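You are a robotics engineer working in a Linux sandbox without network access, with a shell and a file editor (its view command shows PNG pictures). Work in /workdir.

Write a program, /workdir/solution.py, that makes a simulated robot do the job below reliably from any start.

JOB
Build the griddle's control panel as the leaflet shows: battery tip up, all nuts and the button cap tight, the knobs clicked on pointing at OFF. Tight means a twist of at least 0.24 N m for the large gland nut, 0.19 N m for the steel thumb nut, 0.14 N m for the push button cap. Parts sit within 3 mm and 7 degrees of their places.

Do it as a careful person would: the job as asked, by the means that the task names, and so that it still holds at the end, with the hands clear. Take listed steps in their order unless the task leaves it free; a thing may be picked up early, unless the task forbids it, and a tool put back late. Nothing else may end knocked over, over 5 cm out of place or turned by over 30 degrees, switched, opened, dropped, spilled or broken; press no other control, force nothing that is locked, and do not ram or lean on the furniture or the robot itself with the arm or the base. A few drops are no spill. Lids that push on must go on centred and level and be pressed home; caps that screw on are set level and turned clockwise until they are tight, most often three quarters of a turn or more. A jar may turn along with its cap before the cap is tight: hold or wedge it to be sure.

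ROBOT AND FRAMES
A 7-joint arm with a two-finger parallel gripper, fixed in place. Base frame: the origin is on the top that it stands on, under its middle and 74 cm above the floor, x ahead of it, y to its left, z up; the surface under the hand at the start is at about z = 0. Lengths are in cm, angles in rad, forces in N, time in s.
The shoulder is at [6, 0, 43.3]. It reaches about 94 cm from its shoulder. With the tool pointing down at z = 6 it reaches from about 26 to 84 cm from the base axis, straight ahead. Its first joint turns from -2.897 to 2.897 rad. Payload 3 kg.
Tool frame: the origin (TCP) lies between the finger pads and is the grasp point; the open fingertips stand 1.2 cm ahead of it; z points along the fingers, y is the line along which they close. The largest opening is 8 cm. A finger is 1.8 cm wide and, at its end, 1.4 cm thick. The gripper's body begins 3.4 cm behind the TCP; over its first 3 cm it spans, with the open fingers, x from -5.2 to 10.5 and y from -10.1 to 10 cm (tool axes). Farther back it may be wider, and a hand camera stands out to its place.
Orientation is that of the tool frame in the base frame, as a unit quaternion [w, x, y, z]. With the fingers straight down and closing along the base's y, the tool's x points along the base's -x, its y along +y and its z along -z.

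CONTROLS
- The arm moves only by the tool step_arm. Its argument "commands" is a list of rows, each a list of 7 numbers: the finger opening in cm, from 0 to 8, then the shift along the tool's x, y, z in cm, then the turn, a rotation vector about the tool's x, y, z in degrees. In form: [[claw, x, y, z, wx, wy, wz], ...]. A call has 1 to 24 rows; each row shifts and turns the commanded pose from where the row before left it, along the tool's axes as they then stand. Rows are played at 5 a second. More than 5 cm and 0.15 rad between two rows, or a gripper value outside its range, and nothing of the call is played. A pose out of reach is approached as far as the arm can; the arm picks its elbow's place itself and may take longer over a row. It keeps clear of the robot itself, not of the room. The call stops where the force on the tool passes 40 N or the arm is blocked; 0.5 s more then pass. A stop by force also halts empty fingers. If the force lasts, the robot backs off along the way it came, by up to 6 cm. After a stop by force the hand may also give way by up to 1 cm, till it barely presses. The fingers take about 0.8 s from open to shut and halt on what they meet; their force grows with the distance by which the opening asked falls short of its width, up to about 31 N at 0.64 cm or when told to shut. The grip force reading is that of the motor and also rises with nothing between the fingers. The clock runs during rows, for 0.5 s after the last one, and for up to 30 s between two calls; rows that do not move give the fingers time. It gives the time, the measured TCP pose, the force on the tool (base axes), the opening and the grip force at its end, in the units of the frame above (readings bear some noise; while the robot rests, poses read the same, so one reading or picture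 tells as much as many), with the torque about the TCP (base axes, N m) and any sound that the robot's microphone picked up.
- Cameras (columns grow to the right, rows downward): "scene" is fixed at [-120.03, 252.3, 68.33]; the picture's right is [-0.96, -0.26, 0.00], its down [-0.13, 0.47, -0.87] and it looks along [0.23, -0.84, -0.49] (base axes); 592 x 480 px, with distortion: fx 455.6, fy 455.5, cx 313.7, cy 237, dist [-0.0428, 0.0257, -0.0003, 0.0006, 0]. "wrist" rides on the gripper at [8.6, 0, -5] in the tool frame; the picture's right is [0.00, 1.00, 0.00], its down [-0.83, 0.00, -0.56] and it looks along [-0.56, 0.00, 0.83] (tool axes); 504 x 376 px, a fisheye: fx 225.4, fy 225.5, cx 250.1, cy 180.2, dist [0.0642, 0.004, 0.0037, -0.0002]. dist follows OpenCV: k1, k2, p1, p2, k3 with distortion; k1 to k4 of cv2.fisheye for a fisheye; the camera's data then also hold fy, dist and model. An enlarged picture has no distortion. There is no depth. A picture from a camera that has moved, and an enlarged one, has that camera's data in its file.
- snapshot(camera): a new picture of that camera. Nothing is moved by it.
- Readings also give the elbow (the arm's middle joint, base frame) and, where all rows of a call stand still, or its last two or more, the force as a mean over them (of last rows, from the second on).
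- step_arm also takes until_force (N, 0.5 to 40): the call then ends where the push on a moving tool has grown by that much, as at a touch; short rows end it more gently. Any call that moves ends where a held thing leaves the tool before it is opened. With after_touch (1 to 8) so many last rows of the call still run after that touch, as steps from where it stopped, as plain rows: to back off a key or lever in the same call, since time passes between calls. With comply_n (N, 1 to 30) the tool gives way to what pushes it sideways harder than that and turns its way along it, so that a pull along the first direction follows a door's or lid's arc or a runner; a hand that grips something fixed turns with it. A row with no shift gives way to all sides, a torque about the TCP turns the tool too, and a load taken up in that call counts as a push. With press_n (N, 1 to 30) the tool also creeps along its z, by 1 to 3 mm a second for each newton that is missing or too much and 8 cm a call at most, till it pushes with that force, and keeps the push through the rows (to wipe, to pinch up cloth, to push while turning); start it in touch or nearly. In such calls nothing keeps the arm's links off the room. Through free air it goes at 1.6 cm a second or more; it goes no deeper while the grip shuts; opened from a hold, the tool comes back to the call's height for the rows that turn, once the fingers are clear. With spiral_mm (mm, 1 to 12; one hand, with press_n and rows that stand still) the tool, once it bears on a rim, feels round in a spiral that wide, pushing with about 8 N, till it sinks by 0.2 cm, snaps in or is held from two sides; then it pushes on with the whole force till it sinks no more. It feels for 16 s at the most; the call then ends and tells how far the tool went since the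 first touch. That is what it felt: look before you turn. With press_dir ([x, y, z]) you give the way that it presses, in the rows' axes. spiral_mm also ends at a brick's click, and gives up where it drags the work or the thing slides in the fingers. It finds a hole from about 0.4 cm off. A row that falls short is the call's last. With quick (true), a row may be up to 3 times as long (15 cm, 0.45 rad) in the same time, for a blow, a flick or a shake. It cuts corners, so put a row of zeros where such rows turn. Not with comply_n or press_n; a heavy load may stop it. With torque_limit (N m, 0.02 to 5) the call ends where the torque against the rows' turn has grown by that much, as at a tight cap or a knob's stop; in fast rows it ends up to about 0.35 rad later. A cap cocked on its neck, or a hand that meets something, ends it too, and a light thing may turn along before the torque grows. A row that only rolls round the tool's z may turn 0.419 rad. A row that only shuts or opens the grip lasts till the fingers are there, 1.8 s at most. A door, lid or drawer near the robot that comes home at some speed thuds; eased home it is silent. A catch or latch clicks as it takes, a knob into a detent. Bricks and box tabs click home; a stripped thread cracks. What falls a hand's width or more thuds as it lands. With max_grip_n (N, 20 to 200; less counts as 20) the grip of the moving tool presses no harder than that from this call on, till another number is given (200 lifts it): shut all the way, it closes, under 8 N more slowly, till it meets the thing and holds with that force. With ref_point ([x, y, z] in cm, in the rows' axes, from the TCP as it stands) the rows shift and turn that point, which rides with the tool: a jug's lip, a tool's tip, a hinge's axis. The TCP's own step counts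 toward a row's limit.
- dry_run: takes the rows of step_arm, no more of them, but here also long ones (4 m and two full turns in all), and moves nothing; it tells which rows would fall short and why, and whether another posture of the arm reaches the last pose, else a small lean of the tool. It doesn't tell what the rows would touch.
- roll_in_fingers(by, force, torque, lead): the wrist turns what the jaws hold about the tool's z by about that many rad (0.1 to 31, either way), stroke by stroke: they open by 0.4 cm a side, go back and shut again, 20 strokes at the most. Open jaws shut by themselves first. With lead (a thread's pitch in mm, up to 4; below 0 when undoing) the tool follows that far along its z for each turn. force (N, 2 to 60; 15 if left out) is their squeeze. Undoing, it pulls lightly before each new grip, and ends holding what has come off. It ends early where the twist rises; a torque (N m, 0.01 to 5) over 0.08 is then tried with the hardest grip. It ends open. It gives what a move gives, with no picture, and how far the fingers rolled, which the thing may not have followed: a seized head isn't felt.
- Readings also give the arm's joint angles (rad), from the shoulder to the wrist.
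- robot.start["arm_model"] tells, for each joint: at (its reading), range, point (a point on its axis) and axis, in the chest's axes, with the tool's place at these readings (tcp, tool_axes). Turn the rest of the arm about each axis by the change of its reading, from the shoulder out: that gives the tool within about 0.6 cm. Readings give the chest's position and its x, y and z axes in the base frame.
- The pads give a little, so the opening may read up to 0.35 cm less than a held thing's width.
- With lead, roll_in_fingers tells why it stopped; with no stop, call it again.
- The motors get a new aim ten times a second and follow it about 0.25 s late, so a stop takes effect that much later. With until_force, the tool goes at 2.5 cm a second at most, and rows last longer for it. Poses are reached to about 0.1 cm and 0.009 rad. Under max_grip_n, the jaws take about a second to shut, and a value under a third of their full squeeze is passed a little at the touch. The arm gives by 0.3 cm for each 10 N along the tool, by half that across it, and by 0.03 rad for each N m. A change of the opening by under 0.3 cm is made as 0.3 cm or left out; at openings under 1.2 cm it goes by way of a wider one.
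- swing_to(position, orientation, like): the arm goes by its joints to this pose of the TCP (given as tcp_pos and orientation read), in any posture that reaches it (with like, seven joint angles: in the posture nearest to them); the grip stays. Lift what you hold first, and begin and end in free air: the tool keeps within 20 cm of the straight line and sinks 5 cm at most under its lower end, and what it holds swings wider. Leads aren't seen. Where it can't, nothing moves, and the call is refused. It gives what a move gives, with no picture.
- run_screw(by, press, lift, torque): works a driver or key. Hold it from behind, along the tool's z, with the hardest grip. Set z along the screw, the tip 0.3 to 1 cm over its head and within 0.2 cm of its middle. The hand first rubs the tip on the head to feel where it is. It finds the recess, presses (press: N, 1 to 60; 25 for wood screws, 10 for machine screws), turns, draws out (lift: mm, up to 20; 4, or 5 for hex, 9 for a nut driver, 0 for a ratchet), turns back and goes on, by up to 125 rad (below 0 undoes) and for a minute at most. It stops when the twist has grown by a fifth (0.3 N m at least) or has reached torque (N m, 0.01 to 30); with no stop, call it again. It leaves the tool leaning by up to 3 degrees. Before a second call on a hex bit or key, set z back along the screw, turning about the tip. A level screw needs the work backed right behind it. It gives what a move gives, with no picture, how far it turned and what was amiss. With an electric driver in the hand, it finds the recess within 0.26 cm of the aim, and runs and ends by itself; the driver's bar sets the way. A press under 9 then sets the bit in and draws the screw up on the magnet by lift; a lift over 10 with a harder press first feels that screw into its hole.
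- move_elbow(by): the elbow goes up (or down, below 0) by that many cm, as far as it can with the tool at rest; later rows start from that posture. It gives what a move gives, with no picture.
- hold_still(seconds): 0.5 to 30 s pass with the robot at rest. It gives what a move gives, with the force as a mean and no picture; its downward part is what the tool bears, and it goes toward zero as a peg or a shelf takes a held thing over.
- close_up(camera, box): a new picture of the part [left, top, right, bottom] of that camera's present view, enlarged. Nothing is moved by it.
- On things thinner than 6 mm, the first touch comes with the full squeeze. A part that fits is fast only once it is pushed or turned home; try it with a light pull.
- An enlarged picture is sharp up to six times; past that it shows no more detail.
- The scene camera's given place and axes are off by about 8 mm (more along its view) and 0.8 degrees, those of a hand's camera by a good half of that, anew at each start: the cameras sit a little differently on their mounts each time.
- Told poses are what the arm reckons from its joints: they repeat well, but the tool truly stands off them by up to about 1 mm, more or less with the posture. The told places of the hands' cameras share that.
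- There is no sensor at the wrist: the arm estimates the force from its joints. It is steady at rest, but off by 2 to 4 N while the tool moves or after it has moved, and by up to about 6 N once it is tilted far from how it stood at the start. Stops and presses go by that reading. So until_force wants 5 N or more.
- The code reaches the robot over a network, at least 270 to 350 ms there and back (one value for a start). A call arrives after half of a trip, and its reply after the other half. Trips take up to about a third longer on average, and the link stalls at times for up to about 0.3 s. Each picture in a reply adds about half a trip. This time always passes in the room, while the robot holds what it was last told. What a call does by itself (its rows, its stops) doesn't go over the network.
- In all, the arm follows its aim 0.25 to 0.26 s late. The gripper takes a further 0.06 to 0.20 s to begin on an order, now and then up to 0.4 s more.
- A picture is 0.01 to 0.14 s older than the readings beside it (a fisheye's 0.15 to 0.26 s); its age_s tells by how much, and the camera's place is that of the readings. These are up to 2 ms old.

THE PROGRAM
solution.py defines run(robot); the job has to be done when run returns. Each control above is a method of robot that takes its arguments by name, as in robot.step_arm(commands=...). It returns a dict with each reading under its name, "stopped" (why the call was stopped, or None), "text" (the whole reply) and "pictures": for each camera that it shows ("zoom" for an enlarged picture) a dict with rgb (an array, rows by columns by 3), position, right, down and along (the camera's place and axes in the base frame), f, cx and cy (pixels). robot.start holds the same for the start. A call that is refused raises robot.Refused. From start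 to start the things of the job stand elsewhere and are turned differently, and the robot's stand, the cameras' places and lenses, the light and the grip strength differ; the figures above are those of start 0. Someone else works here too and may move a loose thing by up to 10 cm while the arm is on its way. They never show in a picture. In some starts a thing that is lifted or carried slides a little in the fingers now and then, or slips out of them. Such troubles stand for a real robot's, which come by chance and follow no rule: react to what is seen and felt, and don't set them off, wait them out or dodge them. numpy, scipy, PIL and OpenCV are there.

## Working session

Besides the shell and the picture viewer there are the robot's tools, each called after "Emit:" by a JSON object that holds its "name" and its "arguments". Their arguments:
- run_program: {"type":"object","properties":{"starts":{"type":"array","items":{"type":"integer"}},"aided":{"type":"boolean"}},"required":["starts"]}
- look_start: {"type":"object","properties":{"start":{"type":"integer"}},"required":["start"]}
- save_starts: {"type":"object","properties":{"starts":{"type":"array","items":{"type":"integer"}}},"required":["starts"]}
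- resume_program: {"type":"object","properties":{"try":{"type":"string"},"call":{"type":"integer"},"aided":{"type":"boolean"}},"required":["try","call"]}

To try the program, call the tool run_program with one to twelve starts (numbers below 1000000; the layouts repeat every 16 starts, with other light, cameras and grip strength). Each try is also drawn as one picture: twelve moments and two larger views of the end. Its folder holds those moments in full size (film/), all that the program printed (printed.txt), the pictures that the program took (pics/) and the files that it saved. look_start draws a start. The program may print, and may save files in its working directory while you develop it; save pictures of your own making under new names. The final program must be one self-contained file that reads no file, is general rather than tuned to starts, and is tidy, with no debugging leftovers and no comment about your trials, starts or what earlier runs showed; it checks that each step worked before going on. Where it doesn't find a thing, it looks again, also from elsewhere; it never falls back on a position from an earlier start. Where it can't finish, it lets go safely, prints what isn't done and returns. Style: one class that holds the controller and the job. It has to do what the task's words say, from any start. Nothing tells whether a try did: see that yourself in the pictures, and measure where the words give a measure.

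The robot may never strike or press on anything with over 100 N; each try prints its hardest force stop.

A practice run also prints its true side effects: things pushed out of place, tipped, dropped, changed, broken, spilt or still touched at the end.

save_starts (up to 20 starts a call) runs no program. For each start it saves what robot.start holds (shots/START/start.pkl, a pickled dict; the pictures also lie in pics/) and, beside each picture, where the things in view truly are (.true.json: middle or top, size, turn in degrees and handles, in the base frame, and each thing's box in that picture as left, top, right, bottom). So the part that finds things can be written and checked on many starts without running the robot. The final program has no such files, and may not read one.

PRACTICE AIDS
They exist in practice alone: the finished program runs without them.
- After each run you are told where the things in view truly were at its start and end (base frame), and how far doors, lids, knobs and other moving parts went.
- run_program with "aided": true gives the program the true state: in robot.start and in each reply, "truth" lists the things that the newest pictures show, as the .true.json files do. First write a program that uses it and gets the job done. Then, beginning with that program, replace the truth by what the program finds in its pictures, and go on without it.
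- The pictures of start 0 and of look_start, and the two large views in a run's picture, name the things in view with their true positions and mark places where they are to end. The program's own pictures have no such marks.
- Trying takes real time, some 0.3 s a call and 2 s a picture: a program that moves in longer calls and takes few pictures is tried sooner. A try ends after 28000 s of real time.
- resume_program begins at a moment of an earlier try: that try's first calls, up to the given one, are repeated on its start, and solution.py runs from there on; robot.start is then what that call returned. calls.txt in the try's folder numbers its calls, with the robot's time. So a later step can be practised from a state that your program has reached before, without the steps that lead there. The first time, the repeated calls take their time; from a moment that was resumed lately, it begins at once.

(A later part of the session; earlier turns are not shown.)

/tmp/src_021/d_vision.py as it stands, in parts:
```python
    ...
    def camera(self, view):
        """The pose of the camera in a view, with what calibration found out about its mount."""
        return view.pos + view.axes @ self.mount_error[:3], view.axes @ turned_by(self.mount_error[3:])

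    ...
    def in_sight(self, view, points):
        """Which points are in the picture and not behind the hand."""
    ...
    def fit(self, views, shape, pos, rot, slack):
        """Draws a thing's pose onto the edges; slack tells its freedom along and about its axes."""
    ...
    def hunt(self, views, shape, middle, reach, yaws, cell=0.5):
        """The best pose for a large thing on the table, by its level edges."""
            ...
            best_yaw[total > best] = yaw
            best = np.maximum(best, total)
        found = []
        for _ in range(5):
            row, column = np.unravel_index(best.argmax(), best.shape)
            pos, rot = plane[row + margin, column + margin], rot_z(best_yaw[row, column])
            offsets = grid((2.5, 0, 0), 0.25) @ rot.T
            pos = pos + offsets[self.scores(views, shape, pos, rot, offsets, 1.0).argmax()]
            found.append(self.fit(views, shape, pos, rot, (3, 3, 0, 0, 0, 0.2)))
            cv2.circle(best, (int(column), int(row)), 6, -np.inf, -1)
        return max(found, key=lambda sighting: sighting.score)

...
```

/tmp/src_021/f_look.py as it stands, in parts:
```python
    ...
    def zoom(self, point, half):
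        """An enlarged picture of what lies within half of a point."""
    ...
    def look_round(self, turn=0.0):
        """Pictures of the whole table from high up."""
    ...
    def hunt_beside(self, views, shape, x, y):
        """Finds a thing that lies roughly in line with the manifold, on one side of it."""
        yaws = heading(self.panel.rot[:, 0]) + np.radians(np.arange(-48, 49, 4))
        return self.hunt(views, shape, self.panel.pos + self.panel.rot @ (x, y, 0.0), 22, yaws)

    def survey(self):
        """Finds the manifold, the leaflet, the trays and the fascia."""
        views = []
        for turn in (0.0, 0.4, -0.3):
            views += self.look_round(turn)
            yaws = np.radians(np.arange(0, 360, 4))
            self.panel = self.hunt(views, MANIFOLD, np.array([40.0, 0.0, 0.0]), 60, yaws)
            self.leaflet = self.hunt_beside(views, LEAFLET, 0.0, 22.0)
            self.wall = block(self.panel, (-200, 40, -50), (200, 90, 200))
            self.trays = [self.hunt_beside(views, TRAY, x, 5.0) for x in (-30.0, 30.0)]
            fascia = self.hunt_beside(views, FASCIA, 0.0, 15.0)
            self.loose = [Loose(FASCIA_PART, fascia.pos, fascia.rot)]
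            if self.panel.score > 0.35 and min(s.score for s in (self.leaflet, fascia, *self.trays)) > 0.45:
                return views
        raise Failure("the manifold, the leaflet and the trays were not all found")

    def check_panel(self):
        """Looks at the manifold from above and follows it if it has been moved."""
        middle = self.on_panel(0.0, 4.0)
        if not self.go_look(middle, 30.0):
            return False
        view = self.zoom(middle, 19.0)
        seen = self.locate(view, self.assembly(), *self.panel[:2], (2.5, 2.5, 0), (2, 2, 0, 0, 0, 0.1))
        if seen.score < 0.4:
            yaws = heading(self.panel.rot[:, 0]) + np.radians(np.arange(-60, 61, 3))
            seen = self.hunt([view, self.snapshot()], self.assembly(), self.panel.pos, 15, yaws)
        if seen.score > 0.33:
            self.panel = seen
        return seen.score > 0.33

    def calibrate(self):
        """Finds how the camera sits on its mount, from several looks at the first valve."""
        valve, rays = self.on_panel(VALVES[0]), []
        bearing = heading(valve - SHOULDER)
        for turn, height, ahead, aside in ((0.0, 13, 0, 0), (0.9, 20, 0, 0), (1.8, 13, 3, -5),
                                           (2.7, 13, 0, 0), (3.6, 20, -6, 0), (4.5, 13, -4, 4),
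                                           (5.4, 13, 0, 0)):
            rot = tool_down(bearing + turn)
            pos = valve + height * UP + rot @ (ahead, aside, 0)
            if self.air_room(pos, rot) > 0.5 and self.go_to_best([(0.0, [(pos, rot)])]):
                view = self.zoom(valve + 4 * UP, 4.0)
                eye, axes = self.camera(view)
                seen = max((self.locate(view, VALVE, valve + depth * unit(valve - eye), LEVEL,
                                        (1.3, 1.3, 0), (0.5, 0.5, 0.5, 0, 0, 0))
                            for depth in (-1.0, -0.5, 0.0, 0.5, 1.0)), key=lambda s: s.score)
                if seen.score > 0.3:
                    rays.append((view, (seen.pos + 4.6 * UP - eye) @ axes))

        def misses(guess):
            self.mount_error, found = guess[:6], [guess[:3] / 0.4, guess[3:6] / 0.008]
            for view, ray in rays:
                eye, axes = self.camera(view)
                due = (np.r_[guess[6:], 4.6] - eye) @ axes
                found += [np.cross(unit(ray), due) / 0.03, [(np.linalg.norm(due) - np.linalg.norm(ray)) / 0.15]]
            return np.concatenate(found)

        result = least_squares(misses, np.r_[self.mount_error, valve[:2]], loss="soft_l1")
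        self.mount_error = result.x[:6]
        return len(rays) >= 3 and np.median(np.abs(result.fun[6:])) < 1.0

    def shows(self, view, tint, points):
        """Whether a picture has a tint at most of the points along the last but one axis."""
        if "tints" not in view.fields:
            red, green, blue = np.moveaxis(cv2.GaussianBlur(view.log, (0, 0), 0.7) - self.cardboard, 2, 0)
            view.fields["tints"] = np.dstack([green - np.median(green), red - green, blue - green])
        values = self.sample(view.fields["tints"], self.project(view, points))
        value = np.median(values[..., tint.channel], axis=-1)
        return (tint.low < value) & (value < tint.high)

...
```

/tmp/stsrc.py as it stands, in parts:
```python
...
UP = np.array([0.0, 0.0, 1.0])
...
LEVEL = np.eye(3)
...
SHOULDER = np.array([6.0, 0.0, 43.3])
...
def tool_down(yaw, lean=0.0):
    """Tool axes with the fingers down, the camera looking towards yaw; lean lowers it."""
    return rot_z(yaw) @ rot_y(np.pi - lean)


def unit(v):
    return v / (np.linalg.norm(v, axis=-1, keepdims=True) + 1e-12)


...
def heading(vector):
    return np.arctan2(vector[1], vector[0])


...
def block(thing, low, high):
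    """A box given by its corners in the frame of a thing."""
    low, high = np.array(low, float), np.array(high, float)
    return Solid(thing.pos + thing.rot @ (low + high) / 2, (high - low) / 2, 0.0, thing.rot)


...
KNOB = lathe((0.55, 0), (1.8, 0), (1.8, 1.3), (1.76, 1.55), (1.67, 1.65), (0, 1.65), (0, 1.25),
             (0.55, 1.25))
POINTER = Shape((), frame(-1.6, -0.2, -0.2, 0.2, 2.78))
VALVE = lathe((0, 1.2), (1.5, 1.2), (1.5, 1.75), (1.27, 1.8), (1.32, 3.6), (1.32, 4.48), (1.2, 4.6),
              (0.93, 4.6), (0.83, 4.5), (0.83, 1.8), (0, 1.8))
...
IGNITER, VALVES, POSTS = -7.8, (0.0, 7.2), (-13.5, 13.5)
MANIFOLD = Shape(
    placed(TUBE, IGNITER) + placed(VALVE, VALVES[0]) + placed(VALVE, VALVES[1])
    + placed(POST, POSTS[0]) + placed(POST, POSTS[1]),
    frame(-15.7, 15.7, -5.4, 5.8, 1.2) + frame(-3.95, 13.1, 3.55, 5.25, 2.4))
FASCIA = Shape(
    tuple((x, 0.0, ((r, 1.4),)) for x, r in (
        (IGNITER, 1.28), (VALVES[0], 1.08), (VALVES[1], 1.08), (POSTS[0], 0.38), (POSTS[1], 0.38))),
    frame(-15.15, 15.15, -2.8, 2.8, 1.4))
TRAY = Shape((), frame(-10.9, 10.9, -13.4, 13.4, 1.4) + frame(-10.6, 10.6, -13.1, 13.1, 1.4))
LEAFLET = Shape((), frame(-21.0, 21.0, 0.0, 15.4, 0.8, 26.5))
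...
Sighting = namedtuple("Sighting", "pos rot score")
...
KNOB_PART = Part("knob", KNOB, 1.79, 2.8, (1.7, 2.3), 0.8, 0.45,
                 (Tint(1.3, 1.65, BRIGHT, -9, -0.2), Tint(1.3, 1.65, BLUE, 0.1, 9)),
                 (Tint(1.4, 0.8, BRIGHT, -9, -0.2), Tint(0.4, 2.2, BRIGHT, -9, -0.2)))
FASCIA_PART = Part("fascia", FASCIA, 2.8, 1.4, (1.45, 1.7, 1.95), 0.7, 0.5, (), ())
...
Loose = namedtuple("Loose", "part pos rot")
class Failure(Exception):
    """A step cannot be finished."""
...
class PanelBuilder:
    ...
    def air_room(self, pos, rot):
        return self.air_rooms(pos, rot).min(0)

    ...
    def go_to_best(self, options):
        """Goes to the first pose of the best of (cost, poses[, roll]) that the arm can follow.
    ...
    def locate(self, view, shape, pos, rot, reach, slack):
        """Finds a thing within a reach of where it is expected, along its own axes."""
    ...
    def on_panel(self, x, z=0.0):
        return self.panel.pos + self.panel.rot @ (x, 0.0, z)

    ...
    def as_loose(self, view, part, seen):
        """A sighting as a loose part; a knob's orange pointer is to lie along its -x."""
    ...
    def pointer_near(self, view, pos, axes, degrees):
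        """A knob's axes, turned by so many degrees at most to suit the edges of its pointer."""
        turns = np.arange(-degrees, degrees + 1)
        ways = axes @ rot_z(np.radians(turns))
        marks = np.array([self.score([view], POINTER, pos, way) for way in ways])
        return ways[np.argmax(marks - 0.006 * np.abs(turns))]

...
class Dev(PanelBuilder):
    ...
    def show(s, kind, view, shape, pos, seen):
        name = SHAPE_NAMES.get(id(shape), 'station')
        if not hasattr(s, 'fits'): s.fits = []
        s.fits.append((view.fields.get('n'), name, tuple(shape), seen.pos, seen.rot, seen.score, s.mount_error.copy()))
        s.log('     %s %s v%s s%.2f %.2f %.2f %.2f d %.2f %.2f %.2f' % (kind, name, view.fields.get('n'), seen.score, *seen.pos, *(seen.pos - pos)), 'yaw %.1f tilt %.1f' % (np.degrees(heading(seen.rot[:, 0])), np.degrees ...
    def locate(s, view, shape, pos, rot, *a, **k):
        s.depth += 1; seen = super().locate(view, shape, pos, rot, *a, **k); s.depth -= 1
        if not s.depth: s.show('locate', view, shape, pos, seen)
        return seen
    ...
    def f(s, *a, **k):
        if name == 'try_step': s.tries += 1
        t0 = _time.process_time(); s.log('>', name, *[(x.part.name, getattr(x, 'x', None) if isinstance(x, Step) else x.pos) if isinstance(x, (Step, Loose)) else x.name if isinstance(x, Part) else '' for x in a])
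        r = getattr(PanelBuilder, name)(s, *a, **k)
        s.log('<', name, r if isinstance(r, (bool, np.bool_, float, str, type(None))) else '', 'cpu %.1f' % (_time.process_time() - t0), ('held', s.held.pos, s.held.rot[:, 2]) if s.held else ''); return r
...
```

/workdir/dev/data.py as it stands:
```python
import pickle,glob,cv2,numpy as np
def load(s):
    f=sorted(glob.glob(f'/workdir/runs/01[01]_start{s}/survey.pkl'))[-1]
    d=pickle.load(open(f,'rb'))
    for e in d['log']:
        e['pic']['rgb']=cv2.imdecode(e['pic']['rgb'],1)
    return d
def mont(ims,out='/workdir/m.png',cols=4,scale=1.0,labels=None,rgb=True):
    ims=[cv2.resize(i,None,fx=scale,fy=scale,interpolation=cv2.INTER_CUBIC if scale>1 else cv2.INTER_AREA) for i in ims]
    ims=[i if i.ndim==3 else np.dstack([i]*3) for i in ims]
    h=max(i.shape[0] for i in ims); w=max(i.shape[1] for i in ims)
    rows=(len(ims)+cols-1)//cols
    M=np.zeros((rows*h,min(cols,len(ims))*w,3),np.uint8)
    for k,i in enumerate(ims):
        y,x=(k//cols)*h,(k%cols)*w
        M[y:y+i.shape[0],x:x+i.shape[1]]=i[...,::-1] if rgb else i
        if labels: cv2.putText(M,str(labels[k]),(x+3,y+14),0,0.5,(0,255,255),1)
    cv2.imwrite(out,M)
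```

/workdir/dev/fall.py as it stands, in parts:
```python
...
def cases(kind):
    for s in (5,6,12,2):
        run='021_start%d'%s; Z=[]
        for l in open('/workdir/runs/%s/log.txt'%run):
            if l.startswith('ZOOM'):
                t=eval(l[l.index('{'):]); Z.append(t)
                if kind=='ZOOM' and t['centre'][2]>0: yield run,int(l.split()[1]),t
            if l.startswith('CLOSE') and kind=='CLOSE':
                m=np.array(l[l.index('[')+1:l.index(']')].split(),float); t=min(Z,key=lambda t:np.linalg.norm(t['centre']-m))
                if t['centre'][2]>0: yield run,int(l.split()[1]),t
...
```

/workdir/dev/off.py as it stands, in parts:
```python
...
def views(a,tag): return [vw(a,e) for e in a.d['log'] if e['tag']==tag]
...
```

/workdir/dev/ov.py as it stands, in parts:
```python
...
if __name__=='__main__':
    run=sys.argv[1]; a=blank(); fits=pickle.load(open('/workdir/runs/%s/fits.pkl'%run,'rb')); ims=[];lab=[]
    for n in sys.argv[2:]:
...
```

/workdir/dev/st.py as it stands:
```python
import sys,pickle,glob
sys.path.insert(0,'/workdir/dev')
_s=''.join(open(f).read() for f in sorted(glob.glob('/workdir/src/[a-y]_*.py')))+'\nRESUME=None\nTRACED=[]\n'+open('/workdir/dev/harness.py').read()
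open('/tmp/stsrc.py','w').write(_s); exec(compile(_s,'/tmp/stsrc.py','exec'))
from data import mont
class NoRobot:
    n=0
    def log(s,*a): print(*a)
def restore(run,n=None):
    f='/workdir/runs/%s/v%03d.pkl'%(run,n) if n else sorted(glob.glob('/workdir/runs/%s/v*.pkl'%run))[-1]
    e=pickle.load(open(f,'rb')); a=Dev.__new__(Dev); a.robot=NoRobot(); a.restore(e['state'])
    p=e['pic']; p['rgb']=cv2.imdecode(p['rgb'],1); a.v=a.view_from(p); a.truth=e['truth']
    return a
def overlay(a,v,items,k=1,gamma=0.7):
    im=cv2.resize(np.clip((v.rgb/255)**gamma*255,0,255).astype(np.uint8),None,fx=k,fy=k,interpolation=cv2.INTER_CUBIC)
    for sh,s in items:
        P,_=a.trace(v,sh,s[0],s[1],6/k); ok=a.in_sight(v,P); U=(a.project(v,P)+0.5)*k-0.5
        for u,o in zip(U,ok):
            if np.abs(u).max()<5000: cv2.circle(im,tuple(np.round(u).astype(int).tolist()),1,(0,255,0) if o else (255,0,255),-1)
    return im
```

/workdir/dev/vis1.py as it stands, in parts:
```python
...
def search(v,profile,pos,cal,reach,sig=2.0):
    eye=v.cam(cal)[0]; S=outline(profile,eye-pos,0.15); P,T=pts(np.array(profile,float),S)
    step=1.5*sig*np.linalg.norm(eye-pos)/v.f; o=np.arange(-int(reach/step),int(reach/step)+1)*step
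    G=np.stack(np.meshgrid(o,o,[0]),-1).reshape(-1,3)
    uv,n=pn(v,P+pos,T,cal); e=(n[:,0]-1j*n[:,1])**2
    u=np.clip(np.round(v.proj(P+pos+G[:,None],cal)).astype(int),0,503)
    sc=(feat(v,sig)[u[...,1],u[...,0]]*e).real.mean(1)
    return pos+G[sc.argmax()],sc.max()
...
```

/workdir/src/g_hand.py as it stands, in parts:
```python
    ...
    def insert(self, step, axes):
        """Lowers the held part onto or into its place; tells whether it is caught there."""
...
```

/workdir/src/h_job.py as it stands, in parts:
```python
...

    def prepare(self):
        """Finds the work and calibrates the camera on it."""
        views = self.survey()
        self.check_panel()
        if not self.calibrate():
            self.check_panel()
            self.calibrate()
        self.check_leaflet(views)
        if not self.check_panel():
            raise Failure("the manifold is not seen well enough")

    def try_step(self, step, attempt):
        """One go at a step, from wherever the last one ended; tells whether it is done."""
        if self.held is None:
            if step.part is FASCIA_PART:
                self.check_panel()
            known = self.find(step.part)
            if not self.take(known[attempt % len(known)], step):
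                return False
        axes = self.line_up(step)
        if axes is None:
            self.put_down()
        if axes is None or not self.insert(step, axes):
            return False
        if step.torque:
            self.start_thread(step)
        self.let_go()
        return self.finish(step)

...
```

```bash
cd /workdir; cat > /tmp/h1.py <<'E'
import sys; sys.path.insert(0,'/workdir/dev')
from st import *
ims=[]
for s in (19,24):
    run='022_start%d'%s; ns=[int(f[-7:-4]) for f in sorted(glob.glob('runs/%s/v*.pkl'%run))][:4]
    a=restore(run); views=[restore(run,n).v for n in ns]
    for sh,g in ((MANIFOLD,a.panel),(LEAFLET,a.leaflet),(TRAY,a.trays[0]),(FASCIA,a.loose[0])):
        pos,rot=(g.pos,g.rot); a.depth=1
        r=[a.locate(v,sh,pos,rot,(1.5,1.5,0),(2,2,0,0,0,0.1)) for v in views]
        print(s,[ '%.2f %s'%(x.score,(x.pos-pos)[:2].round(1)) for x in r])
    ims+=[overlay(a,v,[(MANIFOLD,a.panel),(LEAFLET,a.leaflet)]) for v in views[1:3]]
cv2.imwrite('m.png',np.vstack([np.hstack(ims[:2]),np.hstack(ims[2:])])[...,::-1])
E
python /tmp/h1.py; grep -h "calibrate" runs/0{17,18,19,20,22}*/log.txt | cut -c14-90 | sort -u | head -30
```

```text
19 ['0.63 [-1.   1.7]', '0.60 [-0.1  0.8]', '0.64 [-0.  -0.3]', '0.59 [-0.9 -1.1]']
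19 ['0.52 [-1.5  1.4]', '0.84 [-0.3  0.3]', '0.79 [-0.  -0.2]', '0.79 [-1.  -1.2]']
19 ['0.88 [-0.7  2. ]', '0.87 [0.3 0.8]', '0.90 [ 0.2 -0.3]', '0.43 [-1.1 -1.3]']
19 ['0.59 [-1.5  1.6]', '0.85 [-0.4  0.7]', '0.85 [-0.3 -0.6]', '0.77 [-1.3 -1.4]']
24 ['0.60 [ 0.4 -0.3]', '0.65 [-0.5  0.4]', '0.63 [-0.7  1.5]', '0.06 [-0.4 -0.5]']
24 ['0.72 [ 0.3 -1. ]', '0.75 [-1.  -0.3]', '0.70 [-0.9  1.2]', '0.22 [-1.5  1.4]']
24 ['0.76 [ 0.3 -0.2]', '0.80 [-0.4  0.1]', '0.30 [-0.7  0.6]', '0.00 [-2.1  2.4]']
24 ['0.88 [ 0.9 -0.9]', '0.82 [ 0.1 -0.2]', '0.75 [-0.1  0.8]', '0.19 [0.6 0.8]']
True [-0.003, -0.091, 0.611, -0.004, -0.003, 0.003]
True [-0.026, -0.124, -0.573, -0.002, -0.004, -0.0]
True [-0.048, -0.108, -0.581, -0.002, -0.003, -0.0]
True [-0.063, -0.159, 0.08, -0.004, -0.004, -0.003]
True [-0.124, 0.223, 0.304, -0.006, -0.0, 0.001]
True [-0.137, 0.289, -0.265, -0.004, -0.001, -0.005]
True [-0.139, 0.272, -0.272, -0.004, -0.001, -0.005]
True [-0.144, -0.011, 0.066, -0.002, 0.0, -0.004]
True [-0.151, -0.144, -0.14, -0.003, -0.011, 0.001]
True [-0.151, 0.229, 0.299, -0.007, 0.001, 0.001]
True [-0.186, 0.103, -0.285, -0.005, -0.001, 0.005]
True [-0.208, 0.281, -0.139, -0.002, -0.001, 0.003]
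True [-0.216, 0.07, -0.289, -0.006, 0.002, 0.003]
True [-0.227, -0.057, -0.134, -0.002, -0.006, 0.003]
True [-0.27, 0.555, -0.27, -0.004, -0.006, -0.003]
True [-0.288, 0.568, -0.304, -0.003, -0.005, -0.003]
True [-0.34, -0.229, 0.037, -0.004, 0.002, -0.004]
True [-0.395, -0.179, 1.14, 0.001, 0.001, 0.006]
True [-0.401, -0.157, 1.163, 0.002, 0.001, 0.003]
True [0.013, -0.545, 0.402, -0.002, -0.001, 0.002]
True [0.018, -0.056, 0.584, -0.002, -0.004, 0.001]
True [0.021, -0.334, 0.034, -0.004, 0.01, -0.01]
True [0.026, -0.453, -0.317, -0.002, -0.005, 0.001]
True [0.082, 0.333, 0.199, 0.001, -0.002, -0.003]
True [0.083, -0.442, 0.391, -0.003, -0.003, -0.005]
True [0.224, 0.186, -0.994, 0.003, 0.004, 0.003]
True [0.522, 0.453, 0.576, 0.001, 0.002, -0.002]
True [0.543, 0.389, 0.581, -0.003, 0.0, -0.001]
```

View /workdir/m.png

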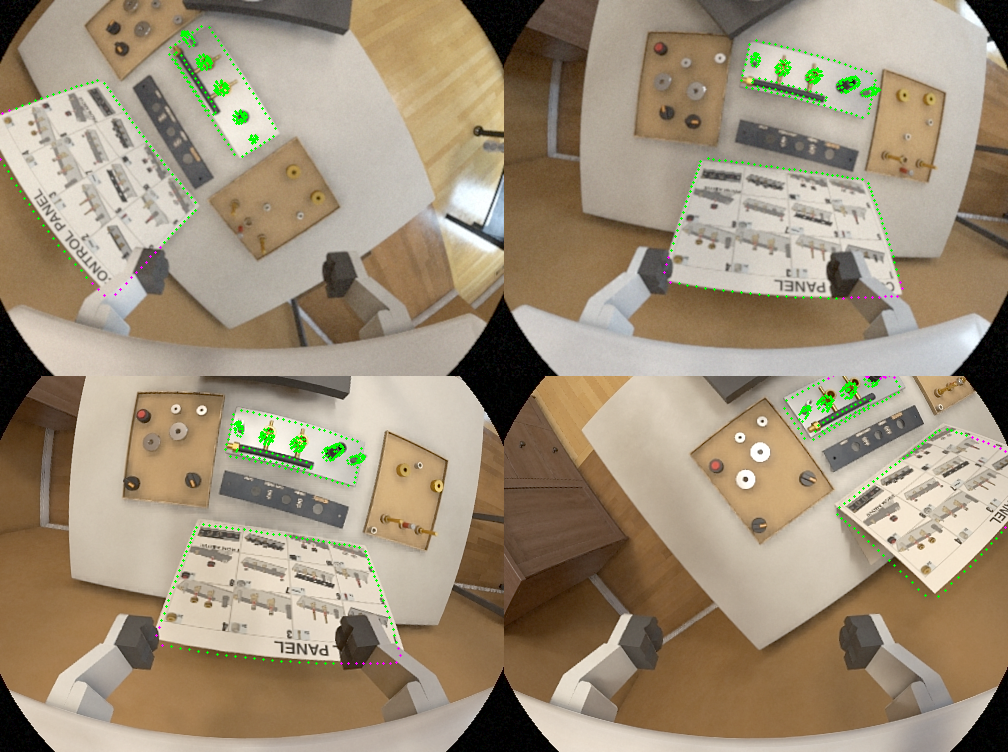

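```bash
cd /workdir; python - <<'E'
p='src/d_vision.py'; s=open(p).read()
s=s.replace('''            found.append(self.fit(views, shape, pos, rot, (3, 3, 0, 0, 0, 0.2)))
''','''            pos, rot, _ = self.fit(views, shape, pos, rot, (3, 3, 0, 0, 0, 0.2))
            marks = [self.locate(view, shape, pos, rot, (1.5, 1.5, 0), (1, 1, 0, 0, 0, 0.03)).score
                     for view in views if self.in_sight(view, pos[None])[0]]
            found.append(Sighting(pos, rot, np.mean(sorted(marks)[-2:] or [0.0])))
''')
open(p,'w').write(s)
p='src/f_look.py'; s=open(p).read()
old=s[s.index("    def survey"):s.index("    def check_panel")]
s=s.replace(old,'''    def survey(self, views):
        """Finds the manifold, the leaflet, the trays and the fascia; tells whether all of them show."""
        yaws = np.radians(np.arange(0, 360, 4))
        self.panel = self.hunt(views, MANIFOLD, np.array([40.0, 0.0, 0.0]), 60, yaws)
        self.leaflet = self.hunt_beside(views, LEAFLET, 0.0, 22.0)
        self.wall = block(self.panel, (-200, 40, -50), (200, 90, 200))
        self.trays = [self.hunt_beside(views, TRAY, x, 5.0) for x in (-30.0, 30.0)]
        fascia = self.hunt_beside(views, FASCIA, 0.0, 15.0)
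        self.loose = [Loose(FASCIA_PART, fascia.pos, fascia.rot)]
        return self.panel.score > 0.38 and min(s.score for s in (self.leaflet, fascia, *self.trays)) > 0.5

''')
old=s[s.index("    def calibrate"):s.index("    def shows")]
s=s.replace(old,'''    def calibrate(self):
        """Finds how the camera sits on its mount, from several looks at the first valve."""
        valve, rays, miss = self.on_panel(VALVES[0]), [], np.inf
        bearing = heading(valve - SHOULDER)

        def misses(guess):
            self.mount_error, found = guess[:6], [guess[:3] / 0.45, guess[3:6] / 0.01]
            for view, ray in rays:
                eye, axes = self.camera(view)
                due = (np.r_[guess[6:], 4.6] - eye) @ axes
                found += [np.cross(unit(ray), due) / 0.03, [(np.linalg.norm(due) - np.linalg.norm(ray)) / 0.15]]
            return np.concatenate(found)

        for turn, height, ahead, aside in ((0.0, 13, 0, 0), (0.9, 20, 0, 0), (1.8, 13, 3, -5),
                                           (2.7, 13, 0, 0), (3.6, 20, -6, 0), (4.5, 13, -4, 4),
                                           (5.4, 13, 0, 0)):
            rot = tool_down(bearing + turn)
            pos = valve + height * UP + rot @ (ahead, aside, 0)
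            if self.air_room(pos, rot) < 0.5 or not self.go_to_best([(0.0, [(pos, rot)])]):
                continue
            view = self.zoom(valve + 4 * UP, 4.5)
            eye, axes = self.camera(view)
            seen = max((self.locate(view, VALVE, valve + depth * unit(valve - eye), LEVEL,
                                    (2.0, 2.0, 0), (0.5, 0.5, 0.5, 0, 0, 0))
                        for depth in np.arange(-1.5, 1.6, 0.5)), key=lambda s: s.score)
            if seen.score > 0.3:
                rays.append((view, (seen.pos + 4.6 * UP - eye) @ axes))
                result = least_squares(misses, np.r_[self.mount_error, seen.pos[:2]], loss="soft_l1")
                self.mount_error, valve = result.x[:6], np.r_[result.x[6:], 0.0]
                miss = np.median(np.abs(result.fun[6:]))
        return len(rays) >= 3 and miss < 1.0

''')
open(p,'w').write(s)
p='src/h_job.py'; s=open(p).read()
old=s[s.index("    def prepare"):s.index("    def try_step")]
s=s.replace(old,'''    def prepare(self):
        """Finds the work, calibrates the camera on it and finds it again, more exactly."""
        views = []
        for turn in (0.0, 0.4, -0.3):
            views += self.look_round(turn)
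            if (self.survey(views) and self.check_panel() and self.calibrate()
                    and self.survey(views) and self.check_panel()):
                return
        raise Failure("the manifold, the leaflet and the trays were not all found")

''')
open(p,'w').write(s)
E
cat > dev/surv.py <<'E'
"""offline survey test with extra mount error"""
import sys,time; sys.path.insert(0,'/workdir/dev')
from st import *
from multiprocessing import Pool
def one(c):
    run,k=c; ns=[int(f[-7:-4]) for f in sorted(glob.glob('/workdir/runs/%s/v*.pkl'%run))][:4]
    a=restore(run); ref=restore(run,[int(f[-7:-4]) for f in sorted(glob.glob('/workdir/runs/%s/v*.pkl'%run))][:16][-1]); views=[restore(run,n).v for n in ns if n<12]
    rng=np.random.default_rng(k); a.mount_error=ref.mount_error+rng.normal(size=6)*(0.5,0.5,0.5,0.012,0.012,0.012) if k else np.zeros(6); a.depth=1
    a.show=lambda *x:None; t=time.process_time(); ok=a.survey(views)
    f=lambda x,y:'%.2f/%.1f'%(x.score,np.linalg.norm(x.pos-y.pos))
    return '%s %d %s %s %s %s %s fascia %.1f %.0fs'%(run,k,ok,f(a.panel,ref.panel),f(a.leaflet,ref.leaflet),f(a.trays[0],ref.trays[0]),f(a.trays[1],ref.trays[1]),np.linalg.norm(a.loose[0].pos-[t for t in ref.loose if t.part is FASCIA_PART][0].pos),time.process_time()-t)
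if __name__=='__main__':
    runs=[r.split('/')[-1] for r in sorted(glob.glob('/workdir/runs/01[78]_*'))]
    C=[('022_start19',0),('022_start24',0)]+[(r,i+1) for i,r in enumerate(runs)]
    with Pool(2) as p:
        for r in p.imap(one,C): print(r,flush=True)
E
OMP_NUM_THREADS=1 python dev/surv.py
```

```text
022_start19 0 True 0.63/0.6 0.83/0.4 0.89/0.3 0.85/0.7 fascia 0.1 18s
022_start24 0 True 0.64/0.4 0.71/0.3 0.78/0.1 0.85/0.2 fascia 0.9 15s
017_start0 1 True 0.64/1.2 0.94/1.3 0.82/1.3 0.83/2.1 fascia 2.0 15s
017_start1 2 True 0.60/1.6 0.79/1.5 0.71/1.9 0.89/3.1 fascia 1.1 16s
017_start2 3 True 0.64/1.0 0.77/1.4 0.82/1.5 0.82/1.1 fascia 1.3 16s
017_start3 4 True 0.63/1.4 0.80/1.1 0.89/2.6 0.84/1.9 fascia 0.8 15s
017_start4 5 True 0.66/0.8 0.83/1.1 0.86/1.3 0.84/0.7 fascia 1.1 14s
017_start5 6 True 0.60/1.5 0.71/2.5 0.73/1.1 0.71/1.0 fascia 1.3 17s
017_start6 7 True 0.57/0.9 0.95/0.7 0.76/0.1 0.79/1.1 fascia 1.1 15s
017_start7 8 True 0.61/2.6 0.81/2.3 0.83/2.6 0.71/2.2 fascia 2.9 16s
018_start10 9 True 0.65/0.5 0.80/1.2 0.80/0.5 0.83/0.2 fascia 0.5 16s
018_start11 10 True 0.67/1.0 0.90/1.1 0.82/1.8 0.87/0.8 fascia 1.1 16s
018_start12 11 True 0.65/1.1 0.94/0.8 0.86/1.1 0.78/1.3 fascia 1.1 17s
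018_start13 12 True 0.67/0.5 0.87/0.8 0.85/1.2 0.87/0.9 fascia 0.8 16s
018_start14 13 True 0.65/2.6 0.60/2.7 0.89/2.4 0.90/2.4 fascia 2.2 16s
018_start15 14 True 0.67/0.9 0.81/2.2 0.79/1.8 0.79/0.9 fascia 1.2 16s
018_start8 15 True 0.64/0.4 0.88/0.5 0.83/2.4 0.87/0.3 fascia 0.3 16s
018_start9 16 True 0.63/0.7 0.86/0.7 0.87/1.6 0.83/0.6 fascia 0.9 17s
```

```bash
cd /workdir; f(){ grep -v "^  #.*swing\|^< \|> look_at\|> go_to_turn\|stock" | sed -e "s/{'stops so far.*//" -e 's/STOP in \(row [0-9]*\).*{/STOP \1 {/' -e 's/STOP in \(row [0-9]*\): the \(.....\).*/STOP \1 \2/' | cut -c1-150; }; n=$(grep "CHECKPOINT.*knob" runs/022_start23/log.txt | tail -1); awk "/$n/,0" runs/022_start23/log.txt | f | head -90
```

```text
CHECKPOINT 605 before knob
> try_step ('knob', 7.2) 
     locate TRAY v608 s0.87 10.13 -31.61 -0.00 d -0.25 -0.05 -0.00 yaw -135.2 tilt 0.0
> take ('knob', array([ 15.3 , -41.95,   0.4 ])) ('knob', 7.2)
     locate KNOB v611 s0.63 15.55 -41.97 0.40 d 0.25 -0.02 0.00 yaw 138.0 tilt 0.0
  #612 t1212 step until=7.0 14r c4.6 [-0.20 -0.07 6.85 -0d] > 15.45 -42.03 4.37 F 0 0 0.5 Tz 0.08 w4.55  
  #613 t1214 step until=7.0 6r c4.6 [-0.11 0.03 1.67 -0d] > 15.58 -41.99 2.71 F -0 1 0.2 Tz -0.03 w4.55  
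  #614 t1216 step 1r c0.0 [0.00 0.00 0.00 0d] > 15.59 -41.97 2.71 F -0 0 -0.5 Tz 0.00 w3.47  
  #615 t1218 step 5r c0.0 [0.04 0.02 -9.29 0d] > 15.53 -41.94 12.02 F 0 -1 -0.9 Tz -0.12 w3.47  
> line_up ('knob', 7.2)
     locate KNOB v619 s0.69 20.97 -11.96 13.60 d 0.08 0.03 0.07 yaw -134.2 tilt 0.6
     fit KNOB v619 s0.69 20.97 -11.97 13.60 d 0.00 -0.01 0.01 yaw -134.2 tilt 0.6
     locate station v620 s0.69 20.80 -12.09 -0.00 d -0.08 -0.09 -0.00 yaw 0.0 tilt 0.0
> insert ('knob', 7.2) 
  #621 t1227 step 1r c0.0 [0.08 0.20 3.90 1d] > 20.72 -12.10 11.94 F -1 2 -2.4 Tz 0.05 w3.47  
  #622 t1229 step until=7.0 9r c0.0 [0.01 0.00 2.05 0d] > 20.70 -12.10 11.37 F -0 3 0.1 Tz 0.04 w3.47 STOP row 5 force
> feel_round
  #623 t1233 step press=8.0 spira=3.0 4r c0.0 [0.00 0.00 0.00 0d] > 20.74 -11.93 10.32 F 0 -0 1.2 Tz -0.06 w3.47 STOP row 4 {'the tool went since the 
  #624 t1234 step 1r c4.6 [0.00 0.00 0.00 0d] > 20.73 -11.92 10.31 F 0 -0 0.2 Tz -0.06 w4.58  
  #625 t1235 step 2r c4.6 [-0.02 -0.01 -3.00 0d] > 20.71 -11.92 13.30 F -0 0 -2.9 Tz -0.09 w4.58  
> finish ('knob', 7.2)
     locate station v626 s0.50 20.82 -12.06 0.28 d 0.02 0.03 -0.12 yaw -0.0 tilt 0.0
> take ('knob', array([ 20.82, -12.06,   8.23])) ('knob', 7.2)
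     locate KNOB v629 s0.46 20.86 -12.04 8.23 d 0.04 0.02 -0.00 yaw -140.0 tilt 0.0
  #630 t1241 step until=7.0 5r c4.6 [-0.03 -0.01 2.03 0d] > 20.83 -12.01 11.55 F 0 1 -0.5 Tz -0.05 w4.58  
  #631 t1243 step until=7.0 6r c4.6 [0.03 -0.03 1.62 -0d] > 20.80 -12.06 10.00 F -2 0 -0.2 Tz 0.01 w4.58  
  #632 t1245 step 1r c0.0 [0.00 0.00 0.00 0d] > 20.79 -12.05 10.00 F -2 0 -0.2 Tz 0.01 w3.47  
  #633 t1246 step 3r c0.0 [0.00 -0.07 -4.43 0d] > 20.87 -12.05 14.41 F 0 -0 -2.8 Tz 0.00 w3.47  
> try_step ('knob', 7.2) 
> line_up ('knob', 7.2)
     locate KNOB v636 s0.68 20.78 -11.96 13.36 d -0.06 0.12 -0.20 yaw -134.3 tilt 0.5
     fit KNOB v636 s0.68 20.79 -11.96 13.36 d 0.00 -0.00 -0.00 yaw -134.3 tilt 0.7
     locate station v637 s0.68 20.80 -12.13 -0.00 d -0.01 -0.04 -0.00 yaw 0.0 tilt 0.0
> insert ('knob', 7.2) 
  #638 t1251 step 1r c0.0 [0.18 0.05 3.66 5d] > 20.81 -12.30 11.62 F -0 1 -0.9 Tz -0.02 w3.47  
  #639 t1253 step until=7.0 8r c0.0 [0.01 -0.01 2.00 0d] > 20.79 -12.21 11.07 F 2 1 3.1 Tz 0.06 w3.47 STOP row 4 force
> feel_round
  #640 t1256 step press=8.0 spira=3.0 4r c0.0 [0.00 0.00 0.00 0d] > 20.86 -12.11 10.00 F -1 1 1.3 Tz -0.05 w3.47 STOP row 4 {'the tool went since the 
  #641 t1258 step 1r c4.6 [0.00 0.00 0.00 0d] > 20.86 -12.12 9.99 F -0 1 -0.2 Tz -0.05 w4.58  
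  #642 t1259 step 2r c4.6 [-0.00 0.04 -3.50 0d] > 20.87 -12.13 13.57 F -2 0 -0.1 Tz -0.22 w4.58  
> finish ('knob', 7.2)
     locate station v643 s0.41 20.84 -12.13 0.29 d 0.04 -0.00 -0.11 yaw -0.0 tilt 0.0
> take ('knob', array([ 20.84, -12.13,   8.24])) ('knob', 7.2)
     locate KNOB v646 s0.57 20.92 -12.07 8.24 d 0.08 0.07 -0.00 yaw -141.0 tilt 0.0
  #647 t1265 step until=7.0 4r c4.6 [0.01 -0.09 1.99 0d] > 20.90 -12.05 11.68 F -2 1 -1.2 Tz 0.08 w4.58  
  #648 t1267 step until=7.0 6r c4.6 [0.02 0.01 1.74 0d] > 20.89 -12.05 9.88 F -2 1 -0.2 Tz 0.13 w4.58  
  #649 t1269 step 1r c0.0 [0.00 0.00 0.00 0d] > 20.88 -12.06 9.90 F -2 2 -0.7 Tz 0.10 w3.50  
  #650 t1270 step 3r c0.0 [0.05 0.00 -4.54 0d] > 20.90 -12.04 14.52 F -1 -0 -2.9 Tz 0.04 w3.50  
> try_step ('knob', 7.2) 
> line_up ('knob', 7.2)
     locate KNOB v653 s0.58 20.67 -11.99 13.36 d -0.09 0.11 -0.14 yaw -134.3 tilt 0.2
     fit KNOB v653 s0.58 20.68 -11.99 13.36 d 0.00 -0.00 0.00 yaw -134.3 tilt 0.2
     locate station v654 s0.73 20.84 -12.05 -0.00 d 0.04 0.09 -0.00 yaw 0.0 tilt 0.0
> insert ('knob', 7.2) 
  #655 t1275 step 1r c0.0 [0.16 0.01 3.66 1d] > 20.92 -12.21 11.47 F -2 -0 -0.8 Tz 0.08 w3.50  
  #656 t1278 step until=7.0 9r c0.0 [-0.02 -0.00 2.02 0d] > 20.87 -12.13 9.91 F -2 1 1.4 Tz 0.20 w3.50 STOP row 9 force
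  #657 t1279 step 1r c4.6 [0.00 0.00 0.00 0d] > 20.96 -12.22 9.89 F -1 1 0.3 Tz 0.19 w4.60  
  #658 t1280 step 2r c4.6 [0.02 -0.00 -3.50 0d] > 20.97 -12.23 13.42 F -1 0 -1.1 Tz -0.07 w4.60  
> finish ('knob', 7.2)
     locate station v659 s0.63 20.82 -12.03 0.19 d -0.02 0.02 -0.21 yaw 0.0 tilt 0.0
> click ('knob', 7.2) ('knob', array([ 20.82, -12.03,   8.14])) 
  #662 t1284 step 1r c0.0 [0.00 0.00 0.00 0d] > 20.85 -12.07 13.39 F -0 -1 1.9 Tz -0.02 w0.00  
  #663 t1286 step 1r c0.0 [-0.03 -0.04 0.85 -0d] > 20.81 -11.99 12.49 F -1 -0 0.4 Tz 0.10 w0.00  
  #664 t1290 step until=24.0 23r c0.0 [0.01 0.04 1.60 0d] > 20.83 -12.02 12.00 F 2 -1 1.3 Tz 0.00 w0.00 STOP row 19 {'heard': 'snap'}
  #665 t1291 step 2r c0.0 [-0.00 0.01 -3.14 0d] > 20.77 -12.05 15.16 F -1 -2 -1.3 Tz -0.01 w0.00  
  #666 t1293 step 1r c4.6 [0.00 0.00 0.00 0d] > 20.77 -12.04 15.11 F -1 -1 -0.6 Tz 0.01 w4.53  
     locate station v667 s0.65 20.79 -12.05 0.01 d -0.05 -0.01 -0.39 yaw 0.0 tilt 0.0
> check_panel
     locate station v670 s0.75 25.78 -6.79 -0.00 d -0.08 0.09 0.00 yaw -133.9 tilt 0.0
```

```bash
cd /workdir; cat > /tmp/k1.py <<'E'
import sys; sys.path.insert(0,'/workdir/dev')
from st import *
import re
ims=[]
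for s,ty in ((23,(-135,-131)),(29,(-90,-85)),(20,(-140,-138)),(16,(-97,-97))):
    run='022_start%d'%s; L=open('runs/%s/log.txt'%run).read(); L=L[L.rindex('CHECKPOINT'):]
    fits=pickle.load(open('runs/%s/fits.pkl'%run,'rb'))
    held=[int(x) for x in re.findall(r'fit KNOB v(\d+)',L)][-1]
    st=[int(x) for x in re.findall(r"look_at_fitted \('knob.*\n\s+locate station v(\d+)",L)][-2:]
    for n in [held]+st:
        a=restore(run,n); f=[f for f in fits if f[0]==n][-1]; pos=f[3]+(7.95*UP if n!=held else 0)
        if n==held: rot=a.pointer_near(a.v,f[3],f[4],15)
        else: rot=a.as_loose(a.v,KNOB_PART,Sighting(pos,f[4],1)).rot
        im=cv2.resize(overlay(a,a.v,[(POINTER,(pos,rot))],gamma=0.55),(330,330),interpolation=cv2.INTER_AREA)
        cv2.putText(im,'%d:%d %.0f true %d'%(s,n,np.degrees(heading(rot[:,0])),ty[1]),(2,14),0,0.5,(255,255,0),1); ims.append(im)
    while len(ims)%3: ims.append(ims[0]*0)
cv2.imwrite('m.png',np.hstack([np.vstack(ims[i:i+3]) for i in range(0,len(ims),3)])[...,::-1])
E
python /tmp/k1.py
```

```text
(no output)
```

View /workdir/m.png

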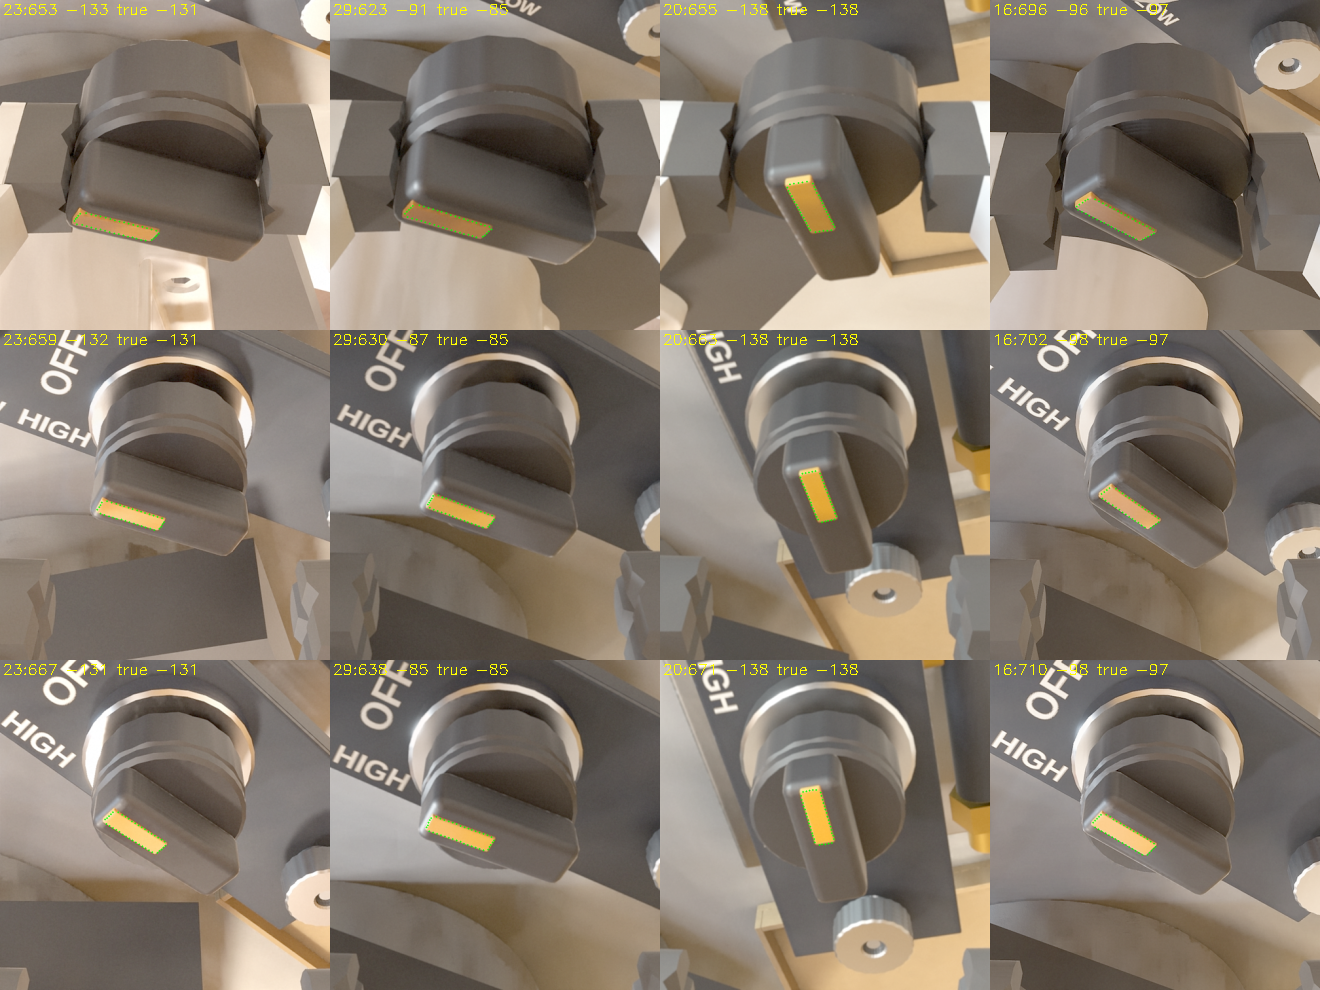

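```bash
cd /workdir; cat > /tmp/k2.py <<'E'
import sys; sys.path.insert(0,'/workdir/dev')
from st import *
import re
R=[]
for f in sorted(glob.glob('runs/02[02]*/log.txt'))+glob.glob('runs/019*/log.txt'):
    run=f.split('/')[1]; L=open(f).read()
    if not glob.glob('runs/%s/fits.pkl'%run): continue
    fits=pickle.load(open('runs/%s/fits.pkl'%run,'rb'))
    for m in re.finditer(r'fit KNOB v(\d+)',L):
        n=int(m[1]); a=restore(run,n); f=[f for f in fits if f[0]==n][-1]
        rot=a.pointer_near(a.v,f[3],f[4],15); rel=np.degrees(heading((a.rot.T@rot)[:,0])); pl=np.degrees(heading(a.held.rot[:,0]))
        st=re.search(r"look_at_fitted \('knob.*\n\s+locate station v(\d+)",L[m.end():]); k=int(st[1]); b=restore(run,k); g=[f for f in fits if f[0]==k][-1]
        r2=b.as_loose(b.v,KNOB_PART,Sighting(g[3]+7.95*UP,g[4],1)).rot; seg=L[m.end():m.end()+st.end()]
        R.append((rel%22.5,'%s planned %.0f seen %.0f mod %.1f w %.2f after %.1f %s'%(run,pl,rel,rel%22.5,a.width,np.degrees(heading(r2[:,0]@b.panel.rot)),'spiral' if 'spira' in seg else '')))
for r in sorted(R): print(r[1])
E
python /tmp/k2.py
```

```text
020_start6 planned 2 seen 2 mod 2.0 w 3.41 after -2.7 
022_start29 planned 76 seen 70 mod 2.5 w 3.47 after -4.9 spiral
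022_start23 planned 118 seen 117 mod 4.5 w 3.50 after 2.2 
022_start20 planned 166 seen 166 mod 8.3 w 3.51 after 0.4 spiral
022_start29 planned 119 seen 121 mod 8.5 w 3.50 after 2.1 
022_start29 planned 167 seen 167 mod 9.1 w 3.50 after -1.9 spiral
022_start23 planned 59 seen 54 mod 9.2 w 3.47 after -6.8 spiral
020_start6 planned -59 seen -58 mod 9.3 w 3.50 after 1.5 spiral
022_start23 planned 57 seen 55 mod 10.0 w 3.50 after -2.8 spiral
022_start20 planned -120 seen -121 mod 13.9 w 3.51 after 1.4 spiral
022_start23 planned 60 seen 59 mod 14.3 w 3.47 after -5.8 spiral
022_start16 planned -164 seen -164 mod 15.9 w 3.52 after -0.6 spiral
022_start16 planned 134 seen 134 mod 21.5 w 3.45 after -1.6 
```

```bash
cd /workdir; cat > dev/lg.sh <<'E'
#!/bin/bash
# lg.sh RUN from_pattern to_pattern
awk "/$2/,/${3:-ZZZZ}/" /workdir/runs/$1/log.txt | grep -v "^  #.*swing\|> look_at\|> go_to_turn\|< look_at\|< go_to" | sed -e "s/{'stops so far.*//" -e 's/STOP in \(row [0-9]*\).*{/STOP \1 {/' -e 's/STOP in \(row [0-9]*\): the \(.....\).*/STOP \1 \2/' -e "s/ cpu .*//" -e 's/ tilt 0.0//' -e 's/ step / /' | cut -c1-${4:-140}
E
chmod +x dev/lg.sh; grep CHECKPOINT runs/022_start20/log.txt | tr '\n' ' '; echo; dev/lg.sh 022_start20 "CHECKPOINT 99" "CHECKPOINT.*gland" | head -60
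```

```text
CHECKPOINT 32 before valve spindle CHECKPOINT 52 before valve spindle CHECKPOINT 84 before seal bush CHECKPOINT 105 before seal bush CHECKPOINT 158 before gland nut CHECKPOINT 205 before gland nut CHECKPOINT 267 before battery CHECKPOINT 290 before fascia CHECKPOINT 344 before thumb nut CHECKPOINT 420 before thumb nut CHECKPOINT 526 before button cap CHECKPOINT 573 before bezel CHECKPOINT 593 before bezel CHECKPOINT 613 before knob CHECKPOINT 641 before knob 
```

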